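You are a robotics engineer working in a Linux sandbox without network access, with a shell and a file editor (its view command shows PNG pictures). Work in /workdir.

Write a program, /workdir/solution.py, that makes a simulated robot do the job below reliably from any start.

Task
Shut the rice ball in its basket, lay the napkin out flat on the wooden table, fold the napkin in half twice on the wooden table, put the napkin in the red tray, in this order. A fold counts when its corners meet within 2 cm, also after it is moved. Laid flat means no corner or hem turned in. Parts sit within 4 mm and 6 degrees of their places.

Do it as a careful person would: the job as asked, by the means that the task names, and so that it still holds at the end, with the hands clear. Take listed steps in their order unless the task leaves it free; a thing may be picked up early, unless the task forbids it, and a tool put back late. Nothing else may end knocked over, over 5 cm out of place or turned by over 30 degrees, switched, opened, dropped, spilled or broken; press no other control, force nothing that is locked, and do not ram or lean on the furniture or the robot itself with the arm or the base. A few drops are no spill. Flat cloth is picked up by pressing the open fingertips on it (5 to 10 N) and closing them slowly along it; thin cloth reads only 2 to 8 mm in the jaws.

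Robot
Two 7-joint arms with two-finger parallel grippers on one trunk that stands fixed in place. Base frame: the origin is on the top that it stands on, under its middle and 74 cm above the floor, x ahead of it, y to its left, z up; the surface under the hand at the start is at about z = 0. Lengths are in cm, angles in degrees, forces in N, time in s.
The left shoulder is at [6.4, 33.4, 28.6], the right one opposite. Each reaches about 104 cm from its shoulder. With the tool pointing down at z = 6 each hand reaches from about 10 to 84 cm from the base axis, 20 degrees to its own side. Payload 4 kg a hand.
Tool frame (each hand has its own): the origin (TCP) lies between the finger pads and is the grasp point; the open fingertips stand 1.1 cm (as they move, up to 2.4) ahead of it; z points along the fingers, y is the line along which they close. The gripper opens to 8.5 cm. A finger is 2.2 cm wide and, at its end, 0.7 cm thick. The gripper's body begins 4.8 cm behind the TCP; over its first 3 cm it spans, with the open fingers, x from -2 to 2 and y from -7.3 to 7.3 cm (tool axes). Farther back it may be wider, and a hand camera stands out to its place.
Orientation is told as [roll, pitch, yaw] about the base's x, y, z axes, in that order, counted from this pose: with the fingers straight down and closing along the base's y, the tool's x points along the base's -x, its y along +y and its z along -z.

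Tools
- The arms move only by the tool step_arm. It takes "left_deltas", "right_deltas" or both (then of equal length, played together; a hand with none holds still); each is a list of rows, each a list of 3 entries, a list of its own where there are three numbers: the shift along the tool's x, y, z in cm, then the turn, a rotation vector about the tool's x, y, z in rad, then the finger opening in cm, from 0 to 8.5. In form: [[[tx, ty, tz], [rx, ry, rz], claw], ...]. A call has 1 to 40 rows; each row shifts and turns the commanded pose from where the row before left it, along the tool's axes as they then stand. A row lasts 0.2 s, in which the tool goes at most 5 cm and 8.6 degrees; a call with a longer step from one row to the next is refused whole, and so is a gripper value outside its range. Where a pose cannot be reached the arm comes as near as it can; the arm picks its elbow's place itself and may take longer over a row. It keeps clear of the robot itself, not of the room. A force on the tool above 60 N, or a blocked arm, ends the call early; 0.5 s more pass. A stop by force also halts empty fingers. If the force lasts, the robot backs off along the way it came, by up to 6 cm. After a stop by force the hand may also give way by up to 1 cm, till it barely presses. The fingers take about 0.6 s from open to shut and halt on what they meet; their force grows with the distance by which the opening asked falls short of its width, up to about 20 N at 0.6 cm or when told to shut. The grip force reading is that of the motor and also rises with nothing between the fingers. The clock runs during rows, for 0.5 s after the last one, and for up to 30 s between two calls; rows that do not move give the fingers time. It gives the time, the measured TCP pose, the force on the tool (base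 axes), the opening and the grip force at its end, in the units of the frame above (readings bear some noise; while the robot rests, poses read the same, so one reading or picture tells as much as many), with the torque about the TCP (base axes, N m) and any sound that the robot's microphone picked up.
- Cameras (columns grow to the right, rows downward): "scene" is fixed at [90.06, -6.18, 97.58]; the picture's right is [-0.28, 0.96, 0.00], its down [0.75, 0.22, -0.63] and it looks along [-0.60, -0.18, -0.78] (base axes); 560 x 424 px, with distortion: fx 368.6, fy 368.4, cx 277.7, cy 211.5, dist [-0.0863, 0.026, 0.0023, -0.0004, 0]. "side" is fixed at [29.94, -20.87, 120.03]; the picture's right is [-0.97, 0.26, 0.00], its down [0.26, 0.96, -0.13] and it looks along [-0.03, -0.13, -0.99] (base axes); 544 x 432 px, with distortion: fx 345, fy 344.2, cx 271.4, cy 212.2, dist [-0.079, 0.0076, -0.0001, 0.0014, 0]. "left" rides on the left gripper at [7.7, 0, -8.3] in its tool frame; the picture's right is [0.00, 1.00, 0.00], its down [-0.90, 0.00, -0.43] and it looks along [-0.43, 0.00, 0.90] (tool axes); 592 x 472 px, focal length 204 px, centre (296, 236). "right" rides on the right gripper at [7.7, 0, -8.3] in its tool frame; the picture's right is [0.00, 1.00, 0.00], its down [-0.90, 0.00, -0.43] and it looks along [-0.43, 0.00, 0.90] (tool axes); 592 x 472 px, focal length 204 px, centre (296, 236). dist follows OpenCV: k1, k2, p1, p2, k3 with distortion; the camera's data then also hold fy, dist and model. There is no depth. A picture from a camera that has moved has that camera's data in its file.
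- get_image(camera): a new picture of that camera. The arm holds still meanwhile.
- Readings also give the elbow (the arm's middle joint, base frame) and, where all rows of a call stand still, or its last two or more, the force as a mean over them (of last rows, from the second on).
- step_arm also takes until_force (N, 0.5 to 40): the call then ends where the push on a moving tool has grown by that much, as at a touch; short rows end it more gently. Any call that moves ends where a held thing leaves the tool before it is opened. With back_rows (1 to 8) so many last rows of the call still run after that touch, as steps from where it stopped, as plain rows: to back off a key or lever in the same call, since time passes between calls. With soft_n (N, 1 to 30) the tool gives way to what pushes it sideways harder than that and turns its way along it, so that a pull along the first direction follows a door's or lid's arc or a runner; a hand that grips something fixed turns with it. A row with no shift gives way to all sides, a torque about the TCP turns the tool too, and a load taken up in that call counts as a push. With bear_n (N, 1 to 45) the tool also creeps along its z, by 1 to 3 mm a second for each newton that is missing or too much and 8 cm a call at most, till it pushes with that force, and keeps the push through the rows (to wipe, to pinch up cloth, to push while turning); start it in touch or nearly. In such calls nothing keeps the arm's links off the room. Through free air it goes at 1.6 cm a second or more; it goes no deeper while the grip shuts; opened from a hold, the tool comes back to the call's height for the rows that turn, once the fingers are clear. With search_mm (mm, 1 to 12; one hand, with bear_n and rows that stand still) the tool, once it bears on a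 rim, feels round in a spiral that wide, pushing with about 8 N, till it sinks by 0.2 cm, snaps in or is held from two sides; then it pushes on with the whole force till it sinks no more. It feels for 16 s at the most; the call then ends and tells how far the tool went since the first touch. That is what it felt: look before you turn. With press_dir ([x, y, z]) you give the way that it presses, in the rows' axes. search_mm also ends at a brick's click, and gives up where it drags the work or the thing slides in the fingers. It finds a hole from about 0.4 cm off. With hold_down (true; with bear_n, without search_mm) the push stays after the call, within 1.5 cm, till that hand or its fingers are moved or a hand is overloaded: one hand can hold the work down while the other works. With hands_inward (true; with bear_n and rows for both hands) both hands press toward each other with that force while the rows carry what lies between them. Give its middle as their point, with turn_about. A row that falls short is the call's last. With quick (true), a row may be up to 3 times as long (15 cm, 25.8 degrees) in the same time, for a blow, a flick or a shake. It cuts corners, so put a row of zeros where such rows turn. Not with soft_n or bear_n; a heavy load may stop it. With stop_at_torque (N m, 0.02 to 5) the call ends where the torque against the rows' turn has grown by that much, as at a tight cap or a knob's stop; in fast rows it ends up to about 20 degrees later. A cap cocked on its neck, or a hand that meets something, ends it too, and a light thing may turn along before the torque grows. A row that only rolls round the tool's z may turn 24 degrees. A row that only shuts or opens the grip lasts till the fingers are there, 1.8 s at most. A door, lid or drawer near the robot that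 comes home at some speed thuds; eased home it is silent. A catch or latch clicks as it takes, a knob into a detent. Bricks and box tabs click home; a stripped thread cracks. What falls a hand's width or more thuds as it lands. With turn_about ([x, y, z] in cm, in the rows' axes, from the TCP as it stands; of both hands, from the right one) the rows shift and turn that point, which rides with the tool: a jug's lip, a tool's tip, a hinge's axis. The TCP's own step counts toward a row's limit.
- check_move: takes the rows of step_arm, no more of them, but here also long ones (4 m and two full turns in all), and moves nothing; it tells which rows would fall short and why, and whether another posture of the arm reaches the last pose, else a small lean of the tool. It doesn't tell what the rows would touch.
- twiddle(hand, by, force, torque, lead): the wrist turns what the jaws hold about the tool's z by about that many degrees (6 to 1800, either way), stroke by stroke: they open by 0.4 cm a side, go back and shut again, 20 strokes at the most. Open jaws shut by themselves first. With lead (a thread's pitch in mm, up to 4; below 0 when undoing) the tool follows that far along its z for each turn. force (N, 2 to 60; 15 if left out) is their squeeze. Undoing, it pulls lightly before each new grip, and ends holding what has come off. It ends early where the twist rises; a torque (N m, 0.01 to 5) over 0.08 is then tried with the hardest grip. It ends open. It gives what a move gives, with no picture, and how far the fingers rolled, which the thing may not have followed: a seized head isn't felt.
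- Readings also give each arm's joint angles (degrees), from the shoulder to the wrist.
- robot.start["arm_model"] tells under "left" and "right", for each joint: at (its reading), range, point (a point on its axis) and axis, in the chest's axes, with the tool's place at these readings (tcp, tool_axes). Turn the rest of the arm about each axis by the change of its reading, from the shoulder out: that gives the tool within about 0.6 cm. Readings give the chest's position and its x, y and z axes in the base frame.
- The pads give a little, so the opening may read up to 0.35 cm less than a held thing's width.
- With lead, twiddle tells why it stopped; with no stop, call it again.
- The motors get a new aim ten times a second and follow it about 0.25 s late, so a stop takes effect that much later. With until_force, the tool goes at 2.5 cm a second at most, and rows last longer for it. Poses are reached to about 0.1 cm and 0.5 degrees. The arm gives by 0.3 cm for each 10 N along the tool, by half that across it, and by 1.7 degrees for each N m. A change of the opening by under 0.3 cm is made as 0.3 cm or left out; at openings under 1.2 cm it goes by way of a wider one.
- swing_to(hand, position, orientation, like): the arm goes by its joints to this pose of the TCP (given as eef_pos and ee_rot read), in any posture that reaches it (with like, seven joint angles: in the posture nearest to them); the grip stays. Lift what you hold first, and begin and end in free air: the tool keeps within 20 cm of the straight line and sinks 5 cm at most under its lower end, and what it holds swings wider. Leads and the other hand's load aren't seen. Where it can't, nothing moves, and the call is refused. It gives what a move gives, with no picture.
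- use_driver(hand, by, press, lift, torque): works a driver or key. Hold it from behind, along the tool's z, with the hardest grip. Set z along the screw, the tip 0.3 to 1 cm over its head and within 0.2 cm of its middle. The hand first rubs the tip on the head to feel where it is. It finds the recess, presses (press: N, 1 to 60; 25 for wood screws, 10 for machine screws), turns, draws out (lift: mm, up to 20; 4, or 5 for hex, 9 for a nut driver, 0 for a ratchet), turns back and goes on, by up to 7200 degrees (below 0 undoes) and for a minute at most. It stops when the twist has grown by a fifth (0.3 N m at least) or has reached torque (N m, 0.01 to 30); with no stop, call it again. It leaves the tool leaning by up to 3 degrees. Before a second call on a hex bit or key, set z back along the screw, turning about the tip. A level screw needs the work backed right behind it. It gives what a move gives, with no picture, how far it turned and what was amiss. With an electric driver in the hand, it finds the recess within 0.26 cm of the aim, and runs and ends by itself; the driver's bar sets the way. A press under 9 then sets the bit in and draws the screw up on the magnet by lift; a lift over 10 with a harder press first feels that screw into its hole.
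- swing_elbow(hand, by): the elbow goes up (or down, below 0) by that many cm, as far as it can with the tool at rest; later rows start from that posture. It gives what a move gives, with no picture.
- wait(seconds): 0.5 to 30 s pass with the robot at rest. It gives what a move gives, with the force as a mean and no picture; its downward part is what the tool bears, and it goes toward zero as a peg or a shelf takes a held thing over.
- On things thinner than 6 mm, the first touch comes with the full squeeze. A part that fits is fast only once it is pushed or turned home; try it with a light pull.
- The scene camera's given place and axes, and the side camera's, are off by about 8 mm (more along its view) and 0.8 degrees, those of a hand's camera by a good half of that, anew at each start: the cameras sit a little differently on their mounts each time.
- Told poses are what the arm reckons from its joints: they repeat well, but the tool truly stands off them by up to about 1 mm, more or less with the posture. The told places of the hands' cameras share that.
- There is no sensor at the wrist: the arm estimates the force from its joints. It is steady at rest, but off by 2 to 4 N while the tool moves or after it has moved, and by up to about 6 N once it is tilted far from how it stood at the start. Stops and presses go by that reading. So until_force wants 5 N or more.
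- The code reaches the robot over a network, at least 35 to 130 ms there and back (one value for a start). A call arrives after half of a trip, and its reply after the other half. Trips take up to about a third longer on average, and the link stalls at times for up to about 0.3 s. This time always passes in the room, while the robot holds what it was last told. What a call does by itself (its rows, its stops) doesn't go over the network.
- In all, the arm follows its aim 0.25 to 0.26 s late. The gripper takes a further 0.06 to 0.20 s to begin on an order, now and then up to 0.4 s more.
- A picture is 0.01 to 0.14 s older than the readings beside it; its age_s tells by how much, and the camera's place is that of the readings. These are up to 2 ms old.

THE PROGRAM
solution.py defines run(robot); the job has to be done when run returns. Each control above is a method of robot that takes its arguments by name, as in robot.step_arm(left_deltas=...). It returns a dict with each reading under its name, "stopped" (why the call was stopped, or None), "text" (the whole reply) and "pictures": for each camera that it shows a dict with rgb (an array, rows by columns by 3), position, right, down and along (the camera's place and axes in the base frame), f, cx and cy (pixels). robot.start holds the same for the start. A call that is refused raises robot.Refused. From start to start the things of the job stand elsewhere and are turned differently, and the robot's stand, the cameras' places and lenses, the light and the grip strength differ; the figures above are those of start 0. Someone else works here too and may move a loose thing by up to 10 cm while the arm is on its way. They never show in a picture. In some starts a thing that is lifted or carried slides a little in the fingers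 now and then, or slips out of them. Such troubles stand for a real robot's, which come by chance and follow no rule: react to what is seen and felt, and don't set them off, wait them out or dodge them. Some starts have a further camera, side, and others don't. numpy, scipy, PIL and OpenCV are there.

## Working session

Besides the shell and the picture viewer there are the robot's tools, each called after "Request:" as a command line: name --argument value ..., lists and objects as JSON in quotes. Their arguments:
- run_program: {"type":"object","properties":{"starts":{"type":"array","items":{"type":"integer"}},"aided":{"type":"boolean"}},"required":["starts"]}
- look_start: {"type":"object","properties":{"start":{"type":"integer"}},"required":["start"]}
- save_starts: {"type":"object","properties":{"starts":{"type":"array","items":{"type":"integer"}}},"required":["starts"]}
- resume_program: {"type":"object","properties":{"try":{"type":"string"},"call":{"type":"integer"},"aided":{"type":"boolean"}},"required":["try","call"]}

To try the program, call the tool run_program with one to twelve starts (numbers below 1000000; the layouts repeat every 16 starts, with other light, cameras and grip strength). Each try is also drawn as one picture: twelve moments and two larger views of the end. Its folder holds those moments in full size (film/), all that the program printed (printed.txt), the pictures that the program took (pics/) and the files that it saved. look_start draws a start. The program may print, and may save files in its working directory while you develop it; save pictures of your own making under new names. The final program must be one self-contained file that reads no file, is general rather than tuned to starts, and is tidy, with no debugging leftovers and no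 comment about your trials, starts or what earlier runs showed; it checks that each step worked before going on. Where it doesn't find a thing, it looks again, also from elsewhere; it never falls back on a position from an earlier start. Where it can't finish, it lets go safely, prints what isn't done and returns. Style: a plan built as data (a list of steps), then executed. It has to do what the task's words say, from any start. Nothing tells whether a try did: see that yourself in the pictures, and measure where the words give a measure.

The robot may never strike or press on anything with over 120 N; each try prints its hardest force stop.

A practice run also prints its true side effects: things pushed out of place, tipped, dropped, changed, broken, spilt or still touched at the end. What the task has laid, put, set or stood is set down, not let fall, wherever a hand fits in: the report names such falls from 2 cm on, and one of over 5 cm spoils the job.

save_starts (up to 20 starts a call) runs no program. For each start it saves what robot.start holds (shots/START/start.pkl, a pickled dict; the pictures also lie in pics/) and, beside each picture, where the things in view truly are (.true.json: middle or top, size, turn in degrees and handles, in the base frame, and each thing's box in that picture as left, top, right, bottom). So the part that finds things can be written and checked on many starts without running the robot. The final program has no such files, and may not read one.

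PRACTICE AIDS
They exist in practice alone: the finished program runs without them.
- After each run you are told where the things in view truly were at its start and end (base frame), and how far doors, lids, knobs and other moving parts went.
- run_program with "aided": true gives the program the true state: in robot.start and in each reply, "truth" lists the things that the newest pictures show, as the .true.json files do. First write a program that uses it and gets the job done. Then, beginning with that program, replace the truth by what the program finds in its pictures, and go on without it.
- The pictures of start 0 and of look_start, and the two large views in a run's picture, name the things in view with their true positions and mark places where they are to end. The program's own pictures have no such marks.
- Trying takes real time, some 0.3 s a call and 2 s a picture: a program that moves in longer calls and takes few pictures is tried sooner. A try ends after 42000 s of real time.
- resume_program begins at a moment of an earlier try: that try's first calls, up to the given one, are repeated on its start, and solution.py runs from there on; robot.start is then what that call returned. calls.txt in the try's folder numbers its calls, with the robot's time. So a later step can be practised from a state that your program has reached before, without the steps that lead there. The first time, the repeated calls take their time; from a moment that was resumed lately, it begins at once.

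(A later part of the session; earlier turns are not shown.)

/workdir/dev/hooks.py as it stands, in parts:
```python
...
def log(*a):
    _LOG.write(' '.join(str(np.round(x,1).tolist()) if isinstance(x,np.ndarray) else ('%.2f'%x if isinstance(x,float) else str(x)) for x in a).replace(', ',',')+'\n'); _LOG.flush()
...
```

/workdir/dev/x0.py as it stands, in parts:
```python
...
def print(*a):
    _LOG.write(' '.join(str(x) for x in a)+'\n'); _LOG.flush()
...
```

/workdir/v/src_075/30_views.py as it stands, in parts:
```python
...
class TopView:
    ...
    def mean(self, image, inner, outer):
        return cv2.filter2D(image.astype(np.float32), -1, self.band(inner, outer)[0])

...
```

```bash
cd /workdir && cat > dev/t41.py <<'EOF'
import sys,glob,re,numpy as np,ast
np.set_printoptions(precision=2,suppress=True,linewidth=200)
A=[];B=[]
for run in sys.argv[1:]:
  for d in sorted(glob.glob('runs/%s_start*'%run)):
    try: L=open(d+'/log.txt').read().split('\n')
    except: continue
    nap=None; order=None; st={}
    for l in L:
        m=re.search(r'NAP \S* (\[\[.*\]\])',l)
        if m: nap=np.array(ast.literal_eval(m.group(1)))
        if 'HOVER left' in l and nap is not None:
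            c=nap[:,:2]-nap[:,:2].mean(0)
            order=[int(np.argmax(c@w)) for w in ((-1,-1),(-1,1),(1,1),(1,-1))]; st={}
        if 'MARK rel held' in l:
            r={int(i):np.array(ast.literal_eval(v)) for i,v in re.findall(r'l c(\d) (\[[^\]]*\])',l)}
            st['held2' if 'shoved' in st else 'held1']=np.array([-r[i][[0,2]] if i in r else [np.nan]*2 for i in order])
        m=re.search(r'ST (\w+) \S+ (.*) o',l)
        if m and order:
            p=np.array([[float(x) for x in re.split(r'[ |]',t)] for t in re.findall(r'\(([^)]*)\)',m.group(2))])[order]
            k=m.group(1)
            if k=='strip': st[k]=p
            elif k=='slid' and 'shoved' not in st: st[k]=p
            elif k=='down' and 'shoved' not in st: st['down1']=p
            elif k=='free' and 'shoved' not in st: st['table']=p
            elif k=='shoved':
                if 'shoved' not in st: st['shoved']=p
                st['edge']=p
            elif k in('hung','tray','down'): st[k]=p
            if k=='tray' and 'table' in st:
                f=lambda v:'(%4.1f %4.1f)'%tuple(v[:2])
                s=st
                a=[s['strip'][3]-s['strip'][2],s['slid'][3]-s['slid'][2],s['held1'][3]-s['held1'][2],(s['down1'][3]-s['down1'][2])*[-1,1,1],(s['table'][3]-s['table'][2])*[-1,1,1],(s['shoved'][3]-s['shoved'][2])[[1,0]],(s['held2'][3]-s['held2'][2])[[1,0]],(s['tray'][3]-s['tray'][2])[[1,0]]]
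                b=[s[k][0]-s[k][1] for k in('shoved','edge','held2','down','tray')]
                print(d[-3:],'4-3',*map(f,a),'z%.1f'%s['slid'][3,2],'| 1-2',*map(f,b),'z%.1f'%s['edge'][0,2])
                A.append([x[:2] for x in a]);B.append([x[:2] for x in b])
print('4-3 (v,u): strip slid held down table shoved held tray | 1-2 (u,v): shoved edge held down tray')
print(np.nanmedian(A,0).ravel(),np.nanmedian(B,0).ravel()); print(np.nanstd(A,0).ravel(),np.nanstd(B,0).ravel())
EOF
python3 dev/t41.py 072 075 076
```

```text
174 4-3 (-1.8 -1.8) (-1.7 -1.6) (-1.7 -1.8) (-0.9 -1.5) (-1.5 -1.6) (-1.9 -1.6) (-1.9 -1.5) (-2.1 -1.4) z0.1 | 1-2 (-0.4  0.4) (-0.4  0.6) (-0.5  0.2) (-0.4  0.3) (-0.2  0.4) z-0.5
175 4-3 ( 1.3 -0.4) ( 0.1 -0.5) ( 0.9 -0.6) ( 1.5 -0.3) ( 1.1 -0.7) ( 1.0 -0.6) ( 0.8 -0.4) ( 0.4 -0.0) z-2.3 | 1-2 ( 0.1 -0.2) ( 0.1 -0.2) ( 0.2 -0.3) ( 0.2 -0.3) (-0.1 -0.6) z-0.7
176 4-3 ( 0.1 -0.2) ( 0.0 -0.1) (-0.1 -0.4) ( 0.5 -0.2) (-0.1 -0.1) (-0.1 -0.1) (-0.1  0.0) (-0.1  0.1) z-1.4 | 1-2 (-0.5  0.0) (-0.6 -0.1) (-0.5 -0.2) (-0.5  0.1) ( 0.0  0.0) z-0.2
178 4-3 ( 0.4  0.1) (-1.3  0.1) (-1.7 -1.7) (-0.9 -1.4) (-1.6 -1.3) (-1.4 -1.3) (-0.8 -0.9) (-1.4 -1.0) z-2.3 | 1-2 (-0.3  0.0) (-0.4 -0.1) (-0.2 -0.3) (-0.3 -0.1) (-0.3 -0.2) z-0.8
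179 4-3 (-0.4  1.3) (-0.6  1.2) (-0.4 -0.2) ( 0.1 -0.2) (-0.0 -0.2) (-0.1 -0.2) ( 0.1  0.1) (-0.2  0.0) z-0.1 | 1-2 (-0.5  0.5) (-0.5  0.5) (-0.7  0.0) (-0.5  0.3) (-1.0  0.5) z-1.1
182 4-3 (-0.3 -1.3) (-0.4 -1.1) ( 0.2 -0.9) ( 0.1  0.1) ( 0.2  0.0) ( 0.1  0.0) ( 0.2  0.2) (-0.2  0.1) z0.8 | 1-2 (-0.4  0.2) (-1.0  0.3) (-0.6 -0.2) (-0.3  0.2) (-0.2  0.2) z-1.4
183 4-3 ( 0.1 -0.1) ( 0.0 -0.1) ( 0.1 -0.6) ( 0.7 -0.4) (-0.0  0.1) (-0.1  0.1) (-0.1  0.3) (-0.3  0.3) z-1.9 | 1-2 (-0.6  0.2) (-0.8  0.4) (-1.1  0.0) (-0.9  0.1) (-0.6  0.3) z-1.3
184 4-3 (-0.3 -0.1) (-0.1  0.0) (-0.3 -0.1) ( 0.4 -0.2) (-0.1  0.0) (-0.3  0.3) (-0.3  0.2) (-0.8  0.3) z-1.6 | 1-2 (-0.6  0.1) (-0.6  0.1) (-0.6 -0.1) (-0.5  0.0) (-0.7  0.4) z0.1
185 4-3 (-0.5 -0.1) (-0.3 -0.1) ( 0.5  0.0) ( 1.1  0.2) ( 0.7  0.2) ( 0.1  0.4) ( 0.6  0.8) ( 0.3  0.9) z-1.5 | 1-2 (-0.3  0.4) (-0.2  0.4) (-0.5  0.4) (-0.2  0.1) (-0.2  0.4) z-0.9
186 4-3 ( 0.2 -0.1) (-0.2 -0.2) (-0.2 -0.7) ( 0.5 -0.5) ( 0.1 -0.4) (-0.1 -0.3) ( 0.0 -0.1) (-0.2 -0.2) z-2.0 | 1-2 (-0.1 -0.2) (-0.2 -0.1) (-0.2 -0.3) (-0.1 -0.1) ( 0.0 -0.2) z-1.0
187 4-3 ( 0.2 -0.9) (-0.1 -0.7) (-0.3 -0.9) ( 0.5 -0.2) ( 0.2 -0.2) ( 0.1 -0.1) ( 0.2 -0.1) (-0.2 -0.4) z-1.6 | 1-2 (-0.5  0.2) (-0.6  0.2) (-0.5  0.0) (-0.4  0.1) (-0.4  0.1) z-0.7
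188 4-3 ( 0.2 -0.4) (-0.4 -0.4) ( 0.3 -0.6) ( 1.0 -0.4) ( 0.5 -0.4) (-0.2  0.0) ( 0.1  0.1) (-0.2  0.0) z-2.1 | 1-2 ( 0.0 -0.6) (-0.5 -0.6) ( 0.0 -0.8) ( 0.2 -0.6) ( 0.0 -0.5) z-1.5
189 4-3 (-0.3 -0.3) (-0.3 -0.3) (-0.2 -0.4) ( 0.3 -0.3) ( 0.1 -0.1) ( 0.0  0.0) (-0.1  0.3) (-0.4  0.1) z-0.9 | 1-2 (-0.5  0.1) (-0.6  0.0) (-0.6 -0.2) (-0.3  0.0) (-0.1 -0.2) z-0.2
190 4-3 ( 1.8  1.2) ( 2.4  1.4) ( 1.9  1.4) ( 1.6  1.5) ( 1.1  1.9) ( 1.2  1.8) ( 2.0  1.3) ( 1.6  1.6) z0.6 | 1-2 (-0.4 -0.1) (-1.1 -0.2) (-0.5 -0.6) (-0.4 -0.2) (-1.2 -0.1) z-1.4
191 4-3 ( 0.0 -0.3) (-0.3 -0.1) (-0.3 -0.4) ( 0.4 -0.2) ( 0.5 -1.0) ( 0.3 -0.7) ( 0.4 -0.4) ( 0.2  0.0) z0.4 | 1-2 ( 0.3  1.4) (-0.5  1.3) (-0.5  0.2) (-0.4  0.1) (-0.3  0.9) z-1.1
192 4-3 (-0.2  0.0) (-0.2  0.2) ( 0.0 -0.6) ( 0.7 -0.4) (-0.0 -0.2) (-0.1 -0.3) (-0.2 -0.3) (-0.7  0.1) z-1.4 | 1-2 (-0.6  0.6) (-0.8  0.6) (-0.8  0.3) (-0.6  0.3) ( 0.0  0.1) z-1.1
193 4-3 (-0.3 -0.4) (-0.5 -0.4) (-0.4 -0.2) (-0.0 -0.2) (-0.2 -0.3) (-0.4 -0.2) (-0.3 -0.1) (-0.3 -0.2) z-0.8 | 1-2 (-0.1  0.4) (-1.1  0.4) (-0.2  0.1) (-0.3  0.1) ( 0.1  0.1) z-1.5
194 4-3 (-0.1  0.1) (-0.9  0.2) (-0.8 -0.3) (-0.2 -0.3) (-0.5 -0.9) (-1.0 -0.1) (-0.6  0.4) (-1.6  0.6) z-1.4 | 1-2 (-0.2  0.1) (-0.5  0.0) (-0.3  0.0) (-0.3  0.2) ( 0.3 -0.1) z-1.1
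195 4-3 (-0.3 -0.5) (-0.4 -0.6) (-0.4 -0.9) ( 0.2 -0.5) (-0.0 -0.6) (-0.7 -0.3) (-0.5  0.0) (-0.4 -0.0) z-1.2 | 1-2 (-0.8  0.4) (-1.0  0.3) (-0.9  0.1) (-0.3  0.2) (-0.5  0.2) z-1.1
196 4-3 (-0.4 -0.1) (-0.5  0.0) (-0.4 -0.2) ( 0.2 -0.1) (-0.2  0.0) (-0.3  0.0) (-0.3  0.3) (-0.4  0.1) z-1.0 | 1-2 (-0.4  0.4) (-1.2  0.4) (-0.5  0.1) (-0.3  0.2) ( 0.0  0.2) z-1.5
197 4-3 (-0.1  0.1) (-0.4  0.2) (-0.1 -0.4) ( 0.6 -0.1) ( 0.5 -0.4) ( 0.4 -0.4) ( 0.3 -0.3) ( 0.0  0.6) z-0.7 | 1-2 (-0.4  0.3) (-0.6  0.3) (-0.5  0.1) (-0.2  0.2) (-0.4  0.1) z-1.0
199 4-3 ( 1.3 -0.4) ( 1.4 -0.3) ( 1.3 -0.5) ( 1.8  0.2) ( 1.3 -0.5) ( 0.5 -0.1) ( 0.6 -0.2) ( 0.4  0.0) z1.0 | 1-2 (-0.3 -0.5) (-0.7 -0.5) (-0.3 -0.9) ( 0.0 -0.5) (-0.4 -0.6) z-1.3
200 4-3 ( 1.7 -0.1) ( 1.1 -0.2) ( 1.5 -0.1) ( 2.1  0.2) ( 1.2 -0.4) ( 1.2 -0.2) ( 1.1 -0.3) ( 1.1 -0.5) z-1.6 | 1-2 (-0.4 -0.2) (-0.6 -0.2) (-0.3 -0.4) (-0.3 -0.3) (-0.1 -0.5) z-0.5
201 4-3 ( 0.4  0.1) (-0.1  0.2) (-0.2 -0.6) ( 0.5 -0.4) ( 0.2 -0.3) (-0.1 -0.2) ( 0.0 -0.3) (-0.3 -0.1) z-1.9 | 1-2 (-0.3  0.0) (-0.7 -0.1) (-0.5 -0.1) ( 0.0  0.0) (-0.4  0.1) z-1.2
202 4-3 (-0.1 -0.2) (-0.1 -0.1) (-0.1 -0.6) ( 0.5 -0.4) ( 0.2 -0.6) ( 0.2 -0.4) ( 0.1 -0.5) ( 0.0 -0.4) z-1.9 | 1-2 (-0.9  0.0) (-1.3 -0.1) (-1.0 -0.4) (-1.0  0.0) (-1.6  0.0) z-1.2
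203 4-3 (-0.2 -0.2) (-0.5 -0.2) (-0.6 -0.2) ( 0.1 -0.2) (-0.1 -0.4) (-1.1  0.6) (-0.9  0.8) (-1.6  1.0) z-1.5 | 1-2 (-0.2  0.5) (-0.6  0.5) (-0.3  0.2) (-0.2  0.1) (-0.2  0.2) z-1.1
204 4-3 (-0.1 -0.6) (-0.2 -0.6) ( 0.7 -0.4) (-0.3  1.6) (-0.0  1.2) ( 0.0  1.3) ( 0.4  1.2) (-0.6  1.2) z1.0 | 1-2 ( 0.1  0.4) (-1.0  0.3) (-1.7 -1.6) (-1.8 -0.7) (-1.6 -0.2) z-2.3
205 4-3 (-0.3 -0.3) (-0.3 -0.3) (-0.3 -0.7) ( 0.2 -0.6) (-0.2 -0.6) (-0.3 -0.5) (-0.3 -0.2) (-0.5 -0.1) z-1.6 | 1-2 (-0.4  0.3) (-0.1  0.4) (-0.4  0.4) (-0.3  0.5) (-0.9  0.5) z-1.3
206 4-3 ( 0.7  0.0) ( 0.3  0.3) ( 0.3 -0.3) ( 0.9 -0.1) ( 0.3 -0.6) ( 0.4 -0.5) ( 0.1 -0.1) (-0.3  0.1) z-0.6 | 1-2 (-0.0 -0.3) (-0.5 -0.2) (-0.3 -0.3) ( 0.1  0.0) ( 0.5  0.0) z-1.5
207 4-3 (-0.8 -0.7) (-0.7 -0.7) (-0.8 -0.7) (-0.0 -0.6) (-0.7 -0.3) (-0.7 -0.3) (-0.7  0.0) (-1.3  0.0) z-0.8 | 1-2 (-0.3  0.6) (-0.2  0.5) (-0.3  0.3) (-0.4  0.2) (-1.0  0.5) z-0.6
4-3 (v,u): strip slid held down table shoved held tray | 1-2 (u,v): shoved edge held down tray
[-0.1  -0.2  -0.3  -0.15 -0.2  -0.45  0.45 -0.2   0.05 -0.35 -0.1  -0.2   0.   -0.05 -0.3   0.  ] [-0.4   0.2  -0.6   0.25 -0.5  -0.05 -0.3   0.1  -0.25  0.1 ]
[0.72 0.57 0.74 0.56 0.77 0.53 0.67 0.59 0.64 0.63 0.67 0.62 0.68 0.55 0.75 0.58] [0.26 0.38 0.33 0.38 0.35 0.42 0.37 0.27 0.5  0.35]
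```

```bash
cd /workdir && sed -n '/STEP fold_once True/,/STEP check_folds/p' runs/076_start205/log.txt | cut -c1-220 | tail -42
```

```text
   MARK shift -0.27 [59.5,-1.6] [60.2,-19.7]
STEP slide_to_edge True t=432 call 225
#226 t=442.9 swing R [59.6,-24.0,10.2] [60,0,14] g2.04/0 F[2,2,-1] el[43,-44,46] j7=-131 
#227 t=444.2 step_ R [59.7,-23.9,10.2] [60,0,13] g6.04/0 F[2,2,-1] el[43,-44,46] j7=-132 
#228 t=451.3 swing L [59.5,2.7,10.2] [-60,0,-11] g2.00/0 F[1,0,2] el[43,31,48] j7=-136 
#229 t=452.6 step_ L [59.5,2.7,10.2] [-60,0,-10] g6.00/0 F[2,0,2] el[43,31,49] j7=-136 
#230 t=454.3 swing L [59.4,2.7,10.2] [-60,0,-10] g6.00/0 F[2,-2,2] el[42,24,48] j7=-131 
#231 t=456.0 swing R [59.6,-23.9,10.2] [60,0,13] g6.04/0 F[2,0,-1] el[44,-38,45] j7=-125 
   ST slid 35.1/35.0 (-17.5 -0.3|0.2) (17.2 0.3|-1.6) (17.5 0.6|-1.7) (-17.2 -0.7|0.3) o0.50 t1.3
   MARK abs [[23.6,-2.6,0.2],[58.3,-2.0,-1.6],[58.6,-1.7,-1.7],[23.9,-3.0,0.3]]
#232 t=462.9 step_ L [58.6,-2.7,-0.1] [-60,0,-11] g6.00/0 F[2,-1,2] el[45,21,40] j7=-126 R [58.6,-18.5,-0.1] [60,0,13] g6.04/0 F[3,1,-2] el[47,-35,39] j7=-119 
#233 t=465.2 step_ L [58.9,-1.7,1.2] [-60,0,-11] g1.80/0 F[2,-1,2] el[44,22,41] j7=-127 R [58.8,-19.5,1.2] [60,0,13] g1.56/0 F[2,2,-2] el[46,-36,40] j7=-120 
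#234 t=471.6 step_ L [58.8,-1.7,1.2] [-60,0,-11] g0.20/40 F[2,-1,2] el[44,22,41] j7=-127 R [58.8,-19.4,1.2] [60,0,13] g0.28/7 F[2,3,-2] el[46,-36,40] j7=-120 
   PINCH [0.2,0.28]
   MARK abs [[24.4,-3.2,0.4],[59.0,-2.9,0.6],[59.4,-2.4,1.0],[24.7,-3.3,0.4]]
   MARK rel held l c1 [-0.4,-0.0,-1.2] l c2 [-0.7,-0.1,-1.9]
#235 t=476.4 step_ L [36.0,-2.1,10.7] [44,-56,-133] g0.20/40 F[3,0,0] el[37,20,54] j7=31 R [36.5,-19.8,10.6] [-44,-56,135] g0.28/7 F[2,2,-2] el[36,-48,55] j7=28 
#236 pic left
#237 pic right
   GOAL [2.0,2.9] [3.0,3.6]
#238 t=480.5 step_ L [26.4,-2.9,2.8] [44,0,175] g0.20/40 F[2,-1,1] el[27,7,55] j7=89 R [27.4,-19.4,2.9] [-44,0,-171] g0.28/7 F[1,2,-1] el[36,-44,56] j7=104 
   ST down 2.6/1.7 (-0.9 0.0|0.5) (0.6 -0.6|1.9) (0.8 -0.0|2.5) (-0.6 0.4|0.4) o0.26 t2.8
   MARK rel down l c0 [-2.1,-1.3,-0.5] l c1 [-0.5,0.1,-1.1] l c2 [-0.3,0.1,-1.9] l c3 [-1.8,-1.6,-0.6]
#239 t=481.9 step_ L [26.3,-2.9,3.4] [44,0,175] g2.00/0 F[2,-1,0] el[27,8,55] j7=89 R [27.4,-19.4,3.4] [-44,0,-171] g1.96/0 F[1,1,-1] el[35,-44,56] j7=103 
#240 t=484.9 step_ L [26.5,2.1,13.4] [44,0,171] g2.00/0 F[1,0,1] el[21,18,65] j7=71 R [27.3,-24.4,13.4] [-44,0,-179] g1.96/0 F[1,1,-2] el[23,-41,66] j7=79 
   ST free 1.4/1.4 (-0.8 -0.2|0.4) (0.6 -0.3|0.5) (0.4 0.3|0.3) (-0.4 0.2|0.4) o0.26 t1.8
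   MARK abs [[24.2,-3.2,0.4],[25.6,-3.3,0.5],[25.4,-2.7,0.3],[24.6,-2.8,0.4]]
STEP fold_again True t=485 call 240
#241 t=490.2 swing L [37.0,27.0,24.0] [0,0,171] g2.00/0 F[0,-2,0] el[10,33,70] j7=-1 
#242 t=491.0 step_ L [37.0,26.9,24.0] [0,0,171] g2.00/0 F[0,-1,-1] el[10,32,70] j7=-2 
#243 t=494.4 step_ R [28.1,-10.9,21.4] [0,4,-180] g1.96/0 F[-1,0,0] el[10,-31,70] j7=-50 
#244 pic right
   NAP v24 [[24.2,-3.2,0.4],[25.6,-3.3,0.5],[25.4,-2.7,0.3],[24.6,-2.8,0.4]] 0.26 top 1.80
   SIDES [17.4,17.6] [17.6,17.7] fill 1.035
   MISS  [0.6,0.7,0.8,1.1,1.3,1.4] top 1.80 open 0.26
   SQUARE 21
   MARK size [17.7,18.1] peek [0.7,-0.4]
#245 t=496.8 step_ R [20.9,-8.4,13.0] [0,5,-135] g1.96/0 F[1,0,1] el[13,-27,70] j7=-23 
#246 pic right
   NAP v25 [[24.2,-3.2,0.4],[25.6,-3.3,0.5],[25.4,-2.7,0.3],[24.6,-2.8,0.4]] 0.26 top 1.80
   MARK corner (-1,1) hue 0.00 steep 0.03 [[-1.7,0.2,0.4],[-0.3,0.1,0.5],[-0.5,0.7,0.3],[-1.3,0.6,0.4]]
STEP check_folds True t=497 call 246
```

```bash
cd /workdir && cat src/35_cloth_view.py src/36_weave_view.py
```

```text
# ---------------------------------------------------------------- seeing the napkin

NAPKIN = 35.0            # side of the napkin
CHECK = NAPKIN / 20      # side of one of its checks

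# u and v run along the two edges; match tells how well the checks fit a true corner that lies
# flat, and blue which of the two edges has a blue stripe along it.
Corner = namedtuple("Corner", "tip u v match blue")


class Cloth:
    """The napkin as one top view shows it."""

    def __init__(self, view, mask):
        self.view, self.mask = view, mask
        self.outline = view.outline(mask)
        self.area = mask.sum() * view.step ** 2
        self.middle = view.grid[mask].mean(0)
        self.depth = view.distance_from(~mask)
        self.corners = sorted(self.find_corners(), key=lambda c: -c.match)

    @classmethod
    def find(cls, view, allowed, least, glossy):
        """The blue checks and the pale ones among them, told by their colour from the wood and from gleams on the tray."""
        usable = view.seen & allowed
        lit = usable & (view.light > 45)
        if lit.sum() < 500:
            return None
        wood = np.percentile(view.warmth[lit], 85)
        blue = view.morph(usable & (view.warmth < wood - 0.95) & (view.rgb[..., 2] > 45), cv2.MORPH_OPEN, 0.2)
        if blue.sum() * view.step ** 2 < least / 5:
            return None
        away = view.distance_from(blue)
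        core = view.morph(blue, cv2.MORPH_CLOSE, 2.0)
        white = np.percentile(view.warmth[core], 85)
        around = (lit & (away > 3.5) & (away < 8.0) & (abs(view.warmth - wood) < 0.3)).astype(np.float32)
        window = (int(20 / view.step),) * 2
        local = (cv2.blur(view.warmth * around, window) + 1e-3 * wood) / (cv2.blur(around, window) + 1e-3)
        bright = view.light > 0.3 * np.percentile(view.light[core], 85)
        pale = usable & (view.warmth < (white + local) / 2) & (away < 3.2) & (bright | core)
        pale &= ~glossy | (view.redness < np.percentile(view.redness[core], 85) + 0.06)
        mask = filled_part(view.morph(pale, cv2.MORPH_OPEN, 0.2), blue)
        return cls(view, mask) if mask.sum() * view.step ** 2 > least else None

    def inside(self, places):
        """How far inside the outline the places lie."""
        return self.view.at(self.depth, places)

    def weave(self, tip, u, v, size=5.2):
        """How well the checks fit those of a corner at tip, and which edges are blue."""
        a, b = np.meshgrid(*[np.arange(0.3, size, 0.2)] * 2, indexing="ij")
        seen = -self.view.at(self.view.warmth, tip + a[..., None] * u + b[..., None] * v)
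        seen = unit(seen - seen.mean())
        fits = []
        for blue in ((0, 0), (0, 1), (1, 0), (1, 1)):
            p, q = (b // CHECK + blue[0]) % 2, (a // CHECK + blue[1]) % 2
            model = 0.25 * (p + q) + 0.5 * p * q
            fits.append((float((unit(model - model.mean()) * seen).sum()), blue))
        return max(fits)

    def find_corners(self):
        line, count = self.outline, len(self.outline)
        ahead, behind = np.roll(line, -25, 0) - line, line - np.roll(line, 25, 0)
        turn = np.degrees(np.arctan2(cross(behind, ahead), (behind * ahead).sum(1)))
        for i in np.flatnonzero((turn > 45) & (turn == maximum_filter1d(turn, 31, mode="wrap"))):
            a, u = fit_line(line[(i + np.arange(6, 50)) % count])
            b, v = fit_line(line[(i - np.arange(6, 50)) % count])
            angle = np.degrees(np.arctan2(cross(u, v), u @ v))
            if 25 < angle < 140:
                tip = a + u * cross(b - a, v) / cross(u, v)
                tip = tip if dist(tip, line[i]) < 1.0 else line[i]
                match, blue = self.weave(tip, u, v)
                yield Corner(tip, u, v, match - max(0.0, abs(angle - 90) - 28) / 100, blue)

    def quad(self):
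        """The four points of the outline that span the most, anticlockwise."""
        points = self.outline[::2]
        hull = points[np.sort(cv2.convexHull(points.astype(np.float32), returnPoints=False)[:, 0])]
        across = hull[None] - hull[:, None]
        sides = cross(across[:, :, None], across[:, None, :])
        i, k = np.unravel_index(np.argmax(sides.max(2) - sides.min(2)), sides.shape[:2])
        return hull[[i, sides[i, k].argmin(), k, sides[i, k].argmax()]]

    def ends(self):
        """The rear and the front pair of those four points, the left one of each first."""
        corners = sorted(self.quad(), key=lambda p: p[0])
        return [np.array(sorted(pair, key=lambda p: -p[1])) for pair in (corners[:2], corners[2:])]

    def corner_at(self, point, within=1.5):
        near = [c for c in self.corners if dist(c.tip, point) < within]
        return near[0] if near else None


class Weave:
    """The lattice of blue checks on the napkin's top layer; it maps the table to the cloth and back.

    Cloth coordinates are in cm, the first running roughly along x and the second along y.
    """

    def __init__(self, cloth):
        self.cloth = cloth
        view = cloth.view
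        blue = (view.warmth < np.mean(np.percentile(view.warmth[cloth.mask], [10, 50]))) & cloth.mask
        _, _, stats, middles = cv2.connectedComponentsWithStats(view.morph(blue, cv2.MORPH_OPEN, 0.3).astype(np.uint8))
        size = stats[:, cv2.CC_STAT_AREA] * (view.step / CHECK) ** 2
        self.places, self.marks = self.chain(view.place(middles[(size > 0.4) & (size < 1.5)]))

    @staticmethod
    def chain(spots):
        """Numbers the spots from the middle outward, each by its step from a neighbour."""
        steps = (spots[:, None] - spots[None]).reshape(-1, 2) @ [1.0, 1.0j]
        steps = steps[abs(abs(steps) - 2 * CHECK) < 0.5]
        if len(steps) < 8:
            return np.zeros((0, 2)), np.zeros((0, 2))
        first = toward(np.degrees(np.angle((steps ** 4).sum())) / 4)
        frame = 2 * CHECK * np.array([first, left_of(first)])
        found = {(0, 0): int(np.linalg.norm(spots - spots.mean(0), axis=1).argmin())}
        queue = [(0, 0)]
        for i, k in queue:
            for step in ((1, 0), (0, 1), (-1, 0), (0, -1)):
                cell = (i + step[0], k + step[1])
                off = np.linalg.norm(spots - spots[found[i, k]] - step @ frame, axis=1)
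                if cell not in found and off.min() < 0.9 and off.argmin() not in found.values():
                    found[cell] = int(off.argmin())
                    queue.append(cell)
        return spots[list(found.values())], 2 * CHECK * np.array(list(found), float)

    @staticmethod
    def carry(points, source, target):
        """Maps points by the affine map that fits the pairs nearest to each."""
        offset = source[None] - np.atleast_2d(points)[:, None]
        far = (offset ** 2).sum(-1)
        weight = np.exp((far.min(1, keepdims=True) - far) / 18.0) + 1e-4
        design = np.concatenate([np.ones(far.shape + (1,)), offset], -1)
        weighted = (design * weight[..., None]).transpose(0, 2, 1)
        fit = np.linalg.solve(weighted @ design + 1e-6 * np.eye(3), weighted @ target)
        return fit[:, 0].reshape(np.shape(points))

    def on_table(self, marks):
        return self.carry(marks, self.marks, self.places)

    def on_cloth(self, places):
        return self.carry(places, self.places, self.marks)

    @property
    def whole(self):
        """Whether every row and every column of blue checks shows."""
        return len(self.marks) >= 85 and np.allclose(np.ptp(self.marks, axis=0), NAPKIN - 2 * CHECK)

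    @property
    def middle(self):
        """The napkin's middle in cloth coordinates; it lies half a check off the middle of the blue ones."""
        checks = (self.marks.min(0) + self.marks.max(0)) / 2
        seen = np.percentile(self.on_cloth(self.cloth.outline[::3]), [10, 90], axis=0).mean(0)
        return checks - np.where(checks > seen, 1, -1) * CHECK / 2

    def shortfall(self, place):
        """By how much the outline falls short of the napkin's corner that is nearest to the place."""
        middle = self.middle
        way = unit(np.sign(self.on_cloth(place) - middle))
        return NAPKIN / 2 ** 0.5 - ((self.on_cloth(self.cloth.outline) - middle) @ way).max()

    def spread_out(self):
        """Whether all of the napkin shows: the blue checks, and every corner and hem around them."""
        if not self.whole:
            return False
        border = abs(self.on_cloth(self.cloth.outline) - self.middle)
        hems = border[border.min(1) < NAPKIN / 2 - 2.5].max(1)
        log('   SHORT', np.array([self.shortfall(c) for c in self.cloth.quad()]), NAPKIN / 2 - hems.min())  #DEV
        return max(map(self.shortfall, self.cloth.quad())) < 0.9 and hems.min() > NAPKIN / 2 - 0.9

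    def corner_whole(self, corner, signs):
        """Whether the check at a corner, which points along the signs, has its own colour and no edge running across it."""
        view, out = self.cloth.view, unit(signs)
        line = corner - np.outer(np.arange(0.65, 1.9, 0.1), out)
        strips = [self.on_table(line + aside * left_of(out)) for aside in np.arange(-0.25, 0.3, 0.1)]
        shade = np.log(view.at(view.light, strips)).mean(0)
        own, twin = view.at(view.warmth, self.on_table(np.array([line[2], corner - 2.5 * CHECK * np.array(signs)])))
        log('   MARK corner', signs, 'hue %.2f steep %.2f' % (own - twin, abs(shade[3:] - shade[:-3]).max()), corner_truth(self.on_table(corner)))  #DEV
        return abs(own - twin) < 0.3 and abs(shade[3:] - shade[:-3]).max() < 0.13

    def middle_line(self, inset):
        """The rear and the front end of the line between two rows of checks that halves the napkin."""
        outline = self.on_cloth(self.cloth.outline[::3])
        across = (np.round(np.percentile(outline[:, 1], [8, 92]).mean() / CHECK - 0.5) + 0.5) * CHECK
        along = outline[abs(outline[:, 1] - across) < 2.5, 0]
        return self.on_table(np.array([[along.min() + inset, across], [along.max() - inset, across]]))


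def crease_offset(picture, at, nearest):
    """The step from the jaws' middle to the border between two rows of checks.

    The checks are read on both sides of the jaws, from nearest outward, so that it
    works over the flat cloth and on a ridge that has been pinched up alike.
    """
    view = TopView(picture, at.tips, 7.0, step=0.05)
    across = unit(at.axes[:2, 1])
    strip = at.tips[:2] - np.outer(np.arange(0.0, 1.2, 0.1), toward(at.yaw))
    waves = 1.0
    for side in (1, -1):
        steps = side * (nearest + np.arange(0.025, 2 * CHECK, 0.05))
        shade = view.at(view.warmth, strip[:, None] + np.outer(steps, across)).mean(0)
        waves = waves * (shade @ np.exp(1j * np.pi * steps / CHECK))
    return across * np.angle(-waves) * CHECK / (2 * np.pi)


def drift(before, after, place, way):
    """How far the checks around a place have been dragged along way between two pictures, up to a check and a half."""
    along, across = np.arange(-2 * CHECK, 2 * CHECK, CHECK / 6), np.arange(-CHECK, CHECK, CHECK / 6)
    patch = place + along[:, None, None] * way + across[:, None] * left_of(way)
    waves = []
    for picture in (before, after):
        view = TopView(picture, place, 5.0, 0.35)
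        shade = view.at(view.warmth, patch).mean(1)
        waves.append((shade - shade.mean()) @ np.exp(1j * np.pi * along / CHECK))
    return 1.0 + wrap(np.angle(waves[1] / waves[0]) * CHECK / np.pi - 1.0, 2 * CHECK)
```

```bash
cd /workdir && cat > dev/t42.py <<'EOF'
import sys,glob,re,numpy as np,ast
from scipy.spatial.transform import Rotation as Rt
np.set_printoptions(precision=2,suppress=True,linewidth=200)
def tips(l):
    m=re.search(r' L (\[[^\]]*\]) (\[[^\]]*\])',l); p=np.array(ast.literal_eval(m[1])); return p+2.45*Rt.from_euler('xyz',ast.literal_eval(m[2]),degrees=True).apply([0,0,-1])
A=[]
for run in sys.argv[1:]:
  for d in sorted(glob.glob('runs/%s_start*'%run)):
    try: L=open(d+'/log.txt').read().split('\n')
    except: continue
    nap=None; order=None; s={}; last=None; k=None
    for l in L:
        m=re.search(r'NAP \S* (\[\[.*\]\])',l)
        if m: nap=np.array(ast.literal_eval(m.group(1)))
        if 'HOVER left' in l and nap is not None:
            c=nap[:,:2]-nap[:,:2].mean(0)
            order=[int(np.argmax(c@w)) for w in ((-1,-1),(-1,1),(1,1),(1,-1))]; s={}
        if l.startswith('#') and ' L [' in l: last=tips(l)
        m=re.search(r'ST (\w+)',l)
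        if m: k=m[1]
        if l.startswith('STEP fold_once True'): s['strip']=nap[order]
        if 'PINCH' in l and k=='slid': k='held'; s.setdefault('t0',last)
        if m and k=='down': s.setdefault('t1',last)
        if 'MARK abs' in l and order: s.setdefault(k,np.array(ast.literal_eval(l.split('abs ')[1]))[order])
        if 'GOAL' in l: s['goal']=ast.literal_eval(l.split()[1])
        if l.startswith('STEP fold_again True'):
            g,ov=s['goal']; lo=lambda k:s[k][:2].mean(0); hi=lambda k:s[k][2:].mean(0)
            rear=s['t1'][0]-g; dr=g-(ov-1.65)
            a=[rear-lo('slid')[0], lo('held')[0]-lo('slid')[0], lo('free')[0]-lo('slid')[0], dr-(lo('free')[0]-lo('slid')[0]), ov-1.5, ov-1.5-(hi('held')[0]-s['t0'][0]), (hi('held')[0]-s['t0'][0])-(s['t1'][0]-hi('free')[0]), hi('free')[0]-lo('free')[0], hi('free')[1]-lo('free')[1], hi('strip')[0]-lo('strip')[0], s['strip'][1,0]-s['strip'][0,0], s['strip'][2,0]-s['strip'][3,0]]
            print(d[-3:],*['%5.1f'%x for x in a]); A.append(a)
print('    rearE drHeld drift driftE beyond beyE land  ERRx  ERRy  len shearR shearF')
A=np.array(A); print('med',*['%5.2f'%x for x in np.median(A,0)]); print('sd ',*['%5.2f'%x for x in A.std(0)]); print('cor',*['%5.2f'%x for x in np.corrcoef(A.T)[7]])
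EOF
python3 dev/t42.py 072 075 076
```

```text
174  -0.2   0.0  -0.3   0.6   0.8   1.0   0.1   1.3  -0.4  34.5   0.6   1.8
175  -0.1   0.3   0.2   0.5   0.8  -0.4  -0.2  -0.3  -0.6  35.3  -0.5  -1.3
176  -0.9   0.0  -1.0   1.0   1.0   0.3   0.1   0.3   0.5  35.1  -0.4  -0.1
178   0.5   0.7   0.5   0.2   1.2   0.0  -0.2   0.4   0.0  35.0   0.5   0.0
178  -0.8   0.0  -1.2   1.2   0.8   0.5  -0.9   0.0  -0.9  34.6  -0.2  -0.4
179   0.5   0.2   0.2  -0.0   0.8   0.0  -0.9  -0.5   0.0  35.4   0.5   0.4
180   0.5   0.1   0.3   0.1   1.4   1.0   0.2   1.6  -0.0  35.2   0.7   0.7
182   0.1   0.0  -0.3   0.5   1.0  -0.2  -0.1   0.1   0.0  35.1   1.4   0.1
182  -0.2   2.6   2.5  -3.4   1.2  -0.3  -0.1  -4.1  -1.1  34.9  -0.1  -0.3
182  -0.3   0.0  -0.1   0.2   1.2   0.3   0.1   0.1  -0.2  35.1   0.2   0.3
183   0.5   0.8   0.5   0.3   1.2  -0.0   0.0   0.7   0.3  35.5  -0.1   0.0
183   0.7   0.9   0.4   0.3   1.2   0.1  -0.1   0.8   0.2  35.2   0.7  -0.2
184  -0.2   0.8  -0.1   0.8   0.9  -0.9   0.2  -0.3   0.3  34.9   0.6   0.2
185   0.1   0.2   0.1   0.1   0.8   0.2  -0.3   0.0  -0.9  35.2   0.6   0.5
186  -0.1   0.5  -0.1   0.7   1.1  -0.1  -0.1   0.2   0.0  35.5  -0.2  -0.1
187  -0.5   0.1   0.1   0.4   1.0  -0.1  -0.6  -1.0  -1.0  35.5   0.2  -0.1
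188  -1.0   0.4   0.0   0.8   1.1  -0.6  -0.3  -1.1  -0.9  35.5  -0.5  -0.2
189   0.2   0.0  -0.2   0.2   0.9  -0.1  -0.3  -0.1   0.4  35.6   0.1   0.3
190   0.8   0.7   0.7   0.4   1.1   1.2   4.3   6.6  -5.4  33.7   0.8   0.9
190   0.3   0.1   0.1   0.1   0.9   1.2  -0.1   1.4  -1.2  34.2  -0.2  -1.7
191  -0.0   0.4   0.1   0.6   1.2   2.0  -0.8   1.7  -0.4  34.9  -0.6   0.1
191   0.4   0.0  -0.1   0.6   1.2   0.5  -0.6   0.8   0.3  34.6   1.5   0.0
192   0.6   0.5   0.2  -0.0   1.1   0.6  -0.2   0.9  -0.1  35.3   0.4   0.2
193  -0.6   0.0  -0.8   1.0   0.8  -0.2  -0.0   0.0  -0.2  35.3   0.7   0.3
194  -0.0   0.0  -0.2   0.3   0.9   0.8  -0.0   0.9  -0.0  35.4   0.1   0.1
195   0.2   0.1   0.0   0.1   1.1   0.5  -0.9  -0.1  -0.2  35.3   0.2   0.2
196   0.3   0.0  -0.2   0.0   1.2   0.6  -0.7   0.1  -0.1  35.3   0.5   0.4
197  -0.3   0.2   0.1   0.1   0.9   0.4  -0.8  -0.8  -0.3  35.4   0.3   0.1
199  -1.0   0.0  -0.1   0.6   0.9   0.8  -0.4  -0.2  -0.2  35.1  -0.5  -1.3
200  -0.9   0.0  -0.6   1.0   1.0   0.5  -0.3   0.1  -0.5  34.8  -0.3  -1.7
201   0.3   0.1  -0.5   0.4   1.1   0.6  -0.1   1.1  -0.1  35.4  -0.2  -0.4
202  -0.2   0.5   0.3   0.7   0.9  -0.5  -0.3  -0.4   0.0  35.3  -0.1   0.1
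203   0.1   0.0  -2.5   2.5   0.9  -0.1  -2.0   0.4   0.9  35.2   0.9   0.2
204  -0.4   1.1   0.1   1.0   1.2   1.0   0.3   1.7  -0.4  34.3   0.1  -1.1
204   0.7   0.0  -0.1   0.1   0.9   0.9  -1.1   0.5  -1.2  34.5   0.6   0.2
205   0.5   0.8   0.6   0.1   1.4   0.6   0.1   1.1   0.0  35.6   0.1   0.3
206   0.3   0.4   0.1   0.1   0.8   0.8  -0.2   0.9   0.2  35.4   0.0  -0.7
207   0.5   0.3  -0.2   0.5   1.3   0.3  -0.2   1.0   0.1  35.4   0.8   0.8
    rearE drHeld drift driftE beyond beyE land  ERRx  ERRy  len shearR shearF
med  0.12  0.15  0.00  0.40  1.00  0.36 -0.20  0.28 -0.13 35.25  0.20  0.10
sd   0.50  0.48  0.69  0.78  0.17  0.58  0.87  1.43  0.96  0.41  0.51  0.68
cor  0.42 -0.24 -0.15  0.39  0.17  0.60  0.66  1.00 -0.51 -0.50  0.23  0.21
```

```bash
cd /workdir && for d in runs/075_start18[4-9] runs/076_start{196,197,199,200,202,205,207}; do echo -n "${d: -3} "; grep -B2 -A5 "ST hung" $d/log.txt | tail -8 | grep "^#" | sed -E 's/.* L \[[^]]*\] \[[^]]*\] (g[^ ]*) (F\[[^]]*\]).* R \[[^]]*\] \[[^]]*\] (g[^ ]*) (F\[[^]]*\]).*/\2\4/; s/^#.*wait.*//' | tr '\n' ' '; echo; done; cat src/50_cloth_hands.py
```

```text
184 F[1,-10,0]F[2,11,-1]  F[-1,-8,1]F[0,9,0] F[1,1,2]F[2,0,1] 
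185 F[3,-6,-1]F[0,6,-1]  F[1,-7,-2]F[0,8,-2] F[2,0,-1]F[-1,0,-3] 
186 F[0,-5,0]F[1,7,0]  F[0,-3,0]F[1,6,0] F[-1,2,-1]F[1,2,0] 
187 F[0,-8,-4]F[0,8,0]  F[0,-5,-4]F[-1,6,1] F[1,0,-6]F[0,0,-1] 
188 F[-1,-5,2]F[0,7,0]  F[-3,-3,4]F[-2,6,2] F[-2,4,0]F[-3,0,-1] 
189 F[1,-8,-2]F[2,10,2]  F[0,-6,0]F[2,8,0] F[-1,3,-2]F[2,-1,0] 
196 F[-1,-1,-1]F[8,1,0]  F[-1,-2,0]F[2,3,-2] F[-1,2,-1]F[3,-1,-1] 
197 F[3,-11,0]F[2,10,-1]  F[2,-5,1]F[2,6,0] F[1,-2,-2]F[1,1,-2] 
199 F[-2,-8,-2]F[0,6,-2]  F[-1,-8,1]F[-2,5,1] F[-1,-2,-1]F[0,0,-3] 
200 F[0,-6,-3]F[-1,3,-1]  F[0,-3,-1]F[-1,2,0] F[0,0,-3]F[-2,0,-2] 
202 F[-1,-9,1]F[-3,7,0]  F[-1,-7,2]F[-3,8,0] F[0,0,0]F[-3,1,0] 
205 F[2,-8,2]F[3,8,-2]  F[1,-6,4]F[0,6,0] F[0,-2,1]F[1,2,-2] 
207 F[0,-4,1]F[1,1,0]  F[0,-4,1]F[-3,3,0] F[-1,-2,-1]F[-2,0,-2] 


# ---------------------------------------------------------------- handling cloth

EMPTY, CRAMMED = 0.08, 1.6      # the jaws read less with no cloth in them, and more only with something else

# The opening at the start of a pinch, how hard the fingertips bear on the cloth, and the steps in which they close.
Pinch = namedtuple("Pinch", "opening press step")
DEEP = Pinch(5.0, 9.0, 0.6)
FINE = Pinch(3.2, 13.0, 0.33)
CORNER = Pinch(6.0, 6.0, 0.5)


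def holding(rig, hands):
    return all(EMPTY < rig.gap(h) < CRAMMED for h in hands)


def hover(rig, grips, opening, height=2.5):
    return rig.travel_all({h: g.shifted(z=height) for h, g in grips.items()}, gap=opening)


def touch_down(rig, grips, opening):
    """Brings the fingertips just above the cloth; gives what each hand's force reads there."""
    shorter = 1.3 * (opening / 8.5) ** 3
    rig.sweep({h: [g.shifted(z=0.4 - shorter)] for h, g in grips.items()}, 2.5, gap=opening)
    return {h: float(np.clip(rig.force(h)[2], -2.0, 5.0)) for h in grips}


def pinch(rig, grips, kind, drifts=None):
    """From above: presses the open fingertips down and closes them, while each hand moves by its drift.

    The jaws shut fully only when they are off the table, so it ends with a slight lift.
    """
    bias = touch_down(rig, grips, kind.opening)
    force = kind.press + float(np.mean(list(bias.values())))
    gaps = [*np.arange(kind.opening - kind.step, 1.19, -kind.step), 0.0]
    rig.fingers(grips, [kind.opening] * 5, bear_n=force)
    rig.fingers(grips, gaps, drifts, bear_n=force)
    rig.fingers(grips, [0.0], bear_n=force)
    rig.sweep({h: [rig.pose(h).shifted(z=0.5)] for h in grips}, 0.6)
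    log('   PINCH', [rig.gap(h) for h in grips], 'bias', list(bias.values())); nap('pinched')  #DEV
    return holding(rig, grips)


def stroke(rig, spots, shift):
    """Presses the fingertips lightly on the cloth and draws it along the table, the hands parting a little."""
    apart = 0.4 * unit(spots["left"] - spots["right"])
    shifts, grips = {"left": shift + apart, "right": shift - apart}, {}
    for hand, spot in spots.items():
        yaw = rig.pick_yaw(hand, spot, 0.0)
        lean = max((rig.reachable(hand, at, 0.0, yaw).lean for at in (spot, spot + shift)), key=np.linalg.norm)
        grips[hand] = tip_pose(spot, 0.0, yaw, lean)
    hover(rig, grips, 2.0)
    force = 4.0 + float(np.mean(list(touch_down(rig, grips, 2.0).values())))
    rig.fingers(HANDS, [2.0] * 6, bear_n=force)
    rig.play(rig.rows({h: [rig.pose(h).shifted(shifts[h])] for h in HANDS}, 1.0), bear_n=force)
    rig.rise(HANDS, 6.0)
    nap('stroked')  #DEV


def let_go(rig, hands):
    rig.fingers(hands, [2.0, 3.5, 5.0])
    rig.rise(hands)


def drop_cloth(rig):
    """Lowers whatever cloth is in the jaws to the table, lets go of it and leaves both hands in free air."""
    hands = [h for h in HANDS if rig.asked[h] < 1.0]
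    high = {h: [rig.reachable(h, rig.pose(h).tips, 1.5, rig.pose(h).yaw, level=False)] for h in hands
            if holding(rig, [h]) and rig.pose(h).tips[2] > 2.5}
    if high:
        rig.sweep(high, 2.5, until_force=8.0)
    if hands:
        let_go(rig, hands)


def carry(rig, stations, speed):
    """Moves both hands as they stand; a station gives the place midway between their fingertips, and the height."""
    held = {h: rig.pose(h) for h in HANDS}
    middle = between_hands(rig)
    return rig.sweep({h: [tip_pose(at.tips[:2] + place - middle, height, at.yaw, at.lean) for place, height in stations]
                      for h, at in held.items()}, speed)


def between_hands(rig):
    return np.mean([rig.pose(h).tips[:2] for h in HANDS], axis=0)


class Pair:
    """Both hands, with the cloth hanging from the line between them.

    The line's heading runs from the left hand to the right one. A hand keeps its angle
    to that line, unless it is given the angle that it is to take.
    """

    def __init__(self, rig, **angles):
        self.rig = rig
        self.measure()
        self.yaws = {h: rig.pose(h).yaw - self.line for h in HANDS}
        for hand, angle in angles.items():
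            self.yaws[hand] += wrap(angle - self.yaws[hand], 180.0)

    def measure(self):
        a, b = (self.rig.pose(h).tips for h in HANDS)
        self.middle, self.height = (a + b)[:2] / 2, (a + b)[2] / 2
        self.line, self.width = wrap(heading(b - a) + 90.0) - 90.0, dist(a, b)

    def poses(self, middle, height, line=None, width=None):
        line, width = self.line if line is None else line, width or self.width
        return {h: self.rig.reachable(h, middle - side * toward(line) * width / 2, height, line + self.yaws[h], level=False)
                for h, side in zip(HANDS, (1, -1))}

    def sweep(self, stations, speed, **options):
        arrived = self.rig.sweep({h: [poses[h] for poses in stations] for h in HANDS}, speed, **options)
        self.measure()
        return arrived

    def hang(self, middle, height, line, width):
        """Lifts the cloth and carries it to where it is to be laid from."""
        stations = [{h: self.rig.pose(h).shifted(z=0.12 * height) for h in HANDS}]
        for moved, risen, widened in ((0.3, 0.6, 0.5), (0.7, 0.95, 1.0), (1.0, 1.0, 1.0)):
            stations.append(self.poses(self.middle + (middle - self.middle) * moved, height * risen,
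                                       self.line + (line - self.line) * moved,
                                       self.width + (width - self.width) * widened))
        arrived = self.sweep(stations, 3.5)
        for hand in HANDS:
            self.rig.raise_elbow(hand)
        nap('hung')  #DEV
        return arrived

    def tighten(self, most):
        """Draws the hands apart till the cloth is taut between them."""
        self.sweep([self.poses(self.middle, self.height, width=most)], 0.4, until_force=6.0)
        log('   TIGHT to', self.width, 'most', most, str(self.rig.state['stopped'])[:30], [self.rig.gap(h) for h in HANDS])  #DEV
        if self.rig.state["stopped"]:
            self.width -= 1.0

    def follow(self, way, path, speed=3.0):
        """Moves to the line's left (way 1) or right, along a path of distances and heights."""
        ahead = left_of(toward(self.line)) * way
        arrived = self.sweep([self.poses(self.middle + ahead * gone, height) for gone, height in path], speed)
        nap('laid')  #DEV
        return arrived

    def lay(self, way, run, end=0.3, speed=3.0):
        """Brushes the hanging hem over the table and lays the rest down after it."""
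        top = self.height
        return self.follow(way, ((5.0, top - 2.8), ((run + 3.5) / 2, (top + end) / 2 - 0.3), (run - 1.5, end + 2.2), (run, end)), speed)
```

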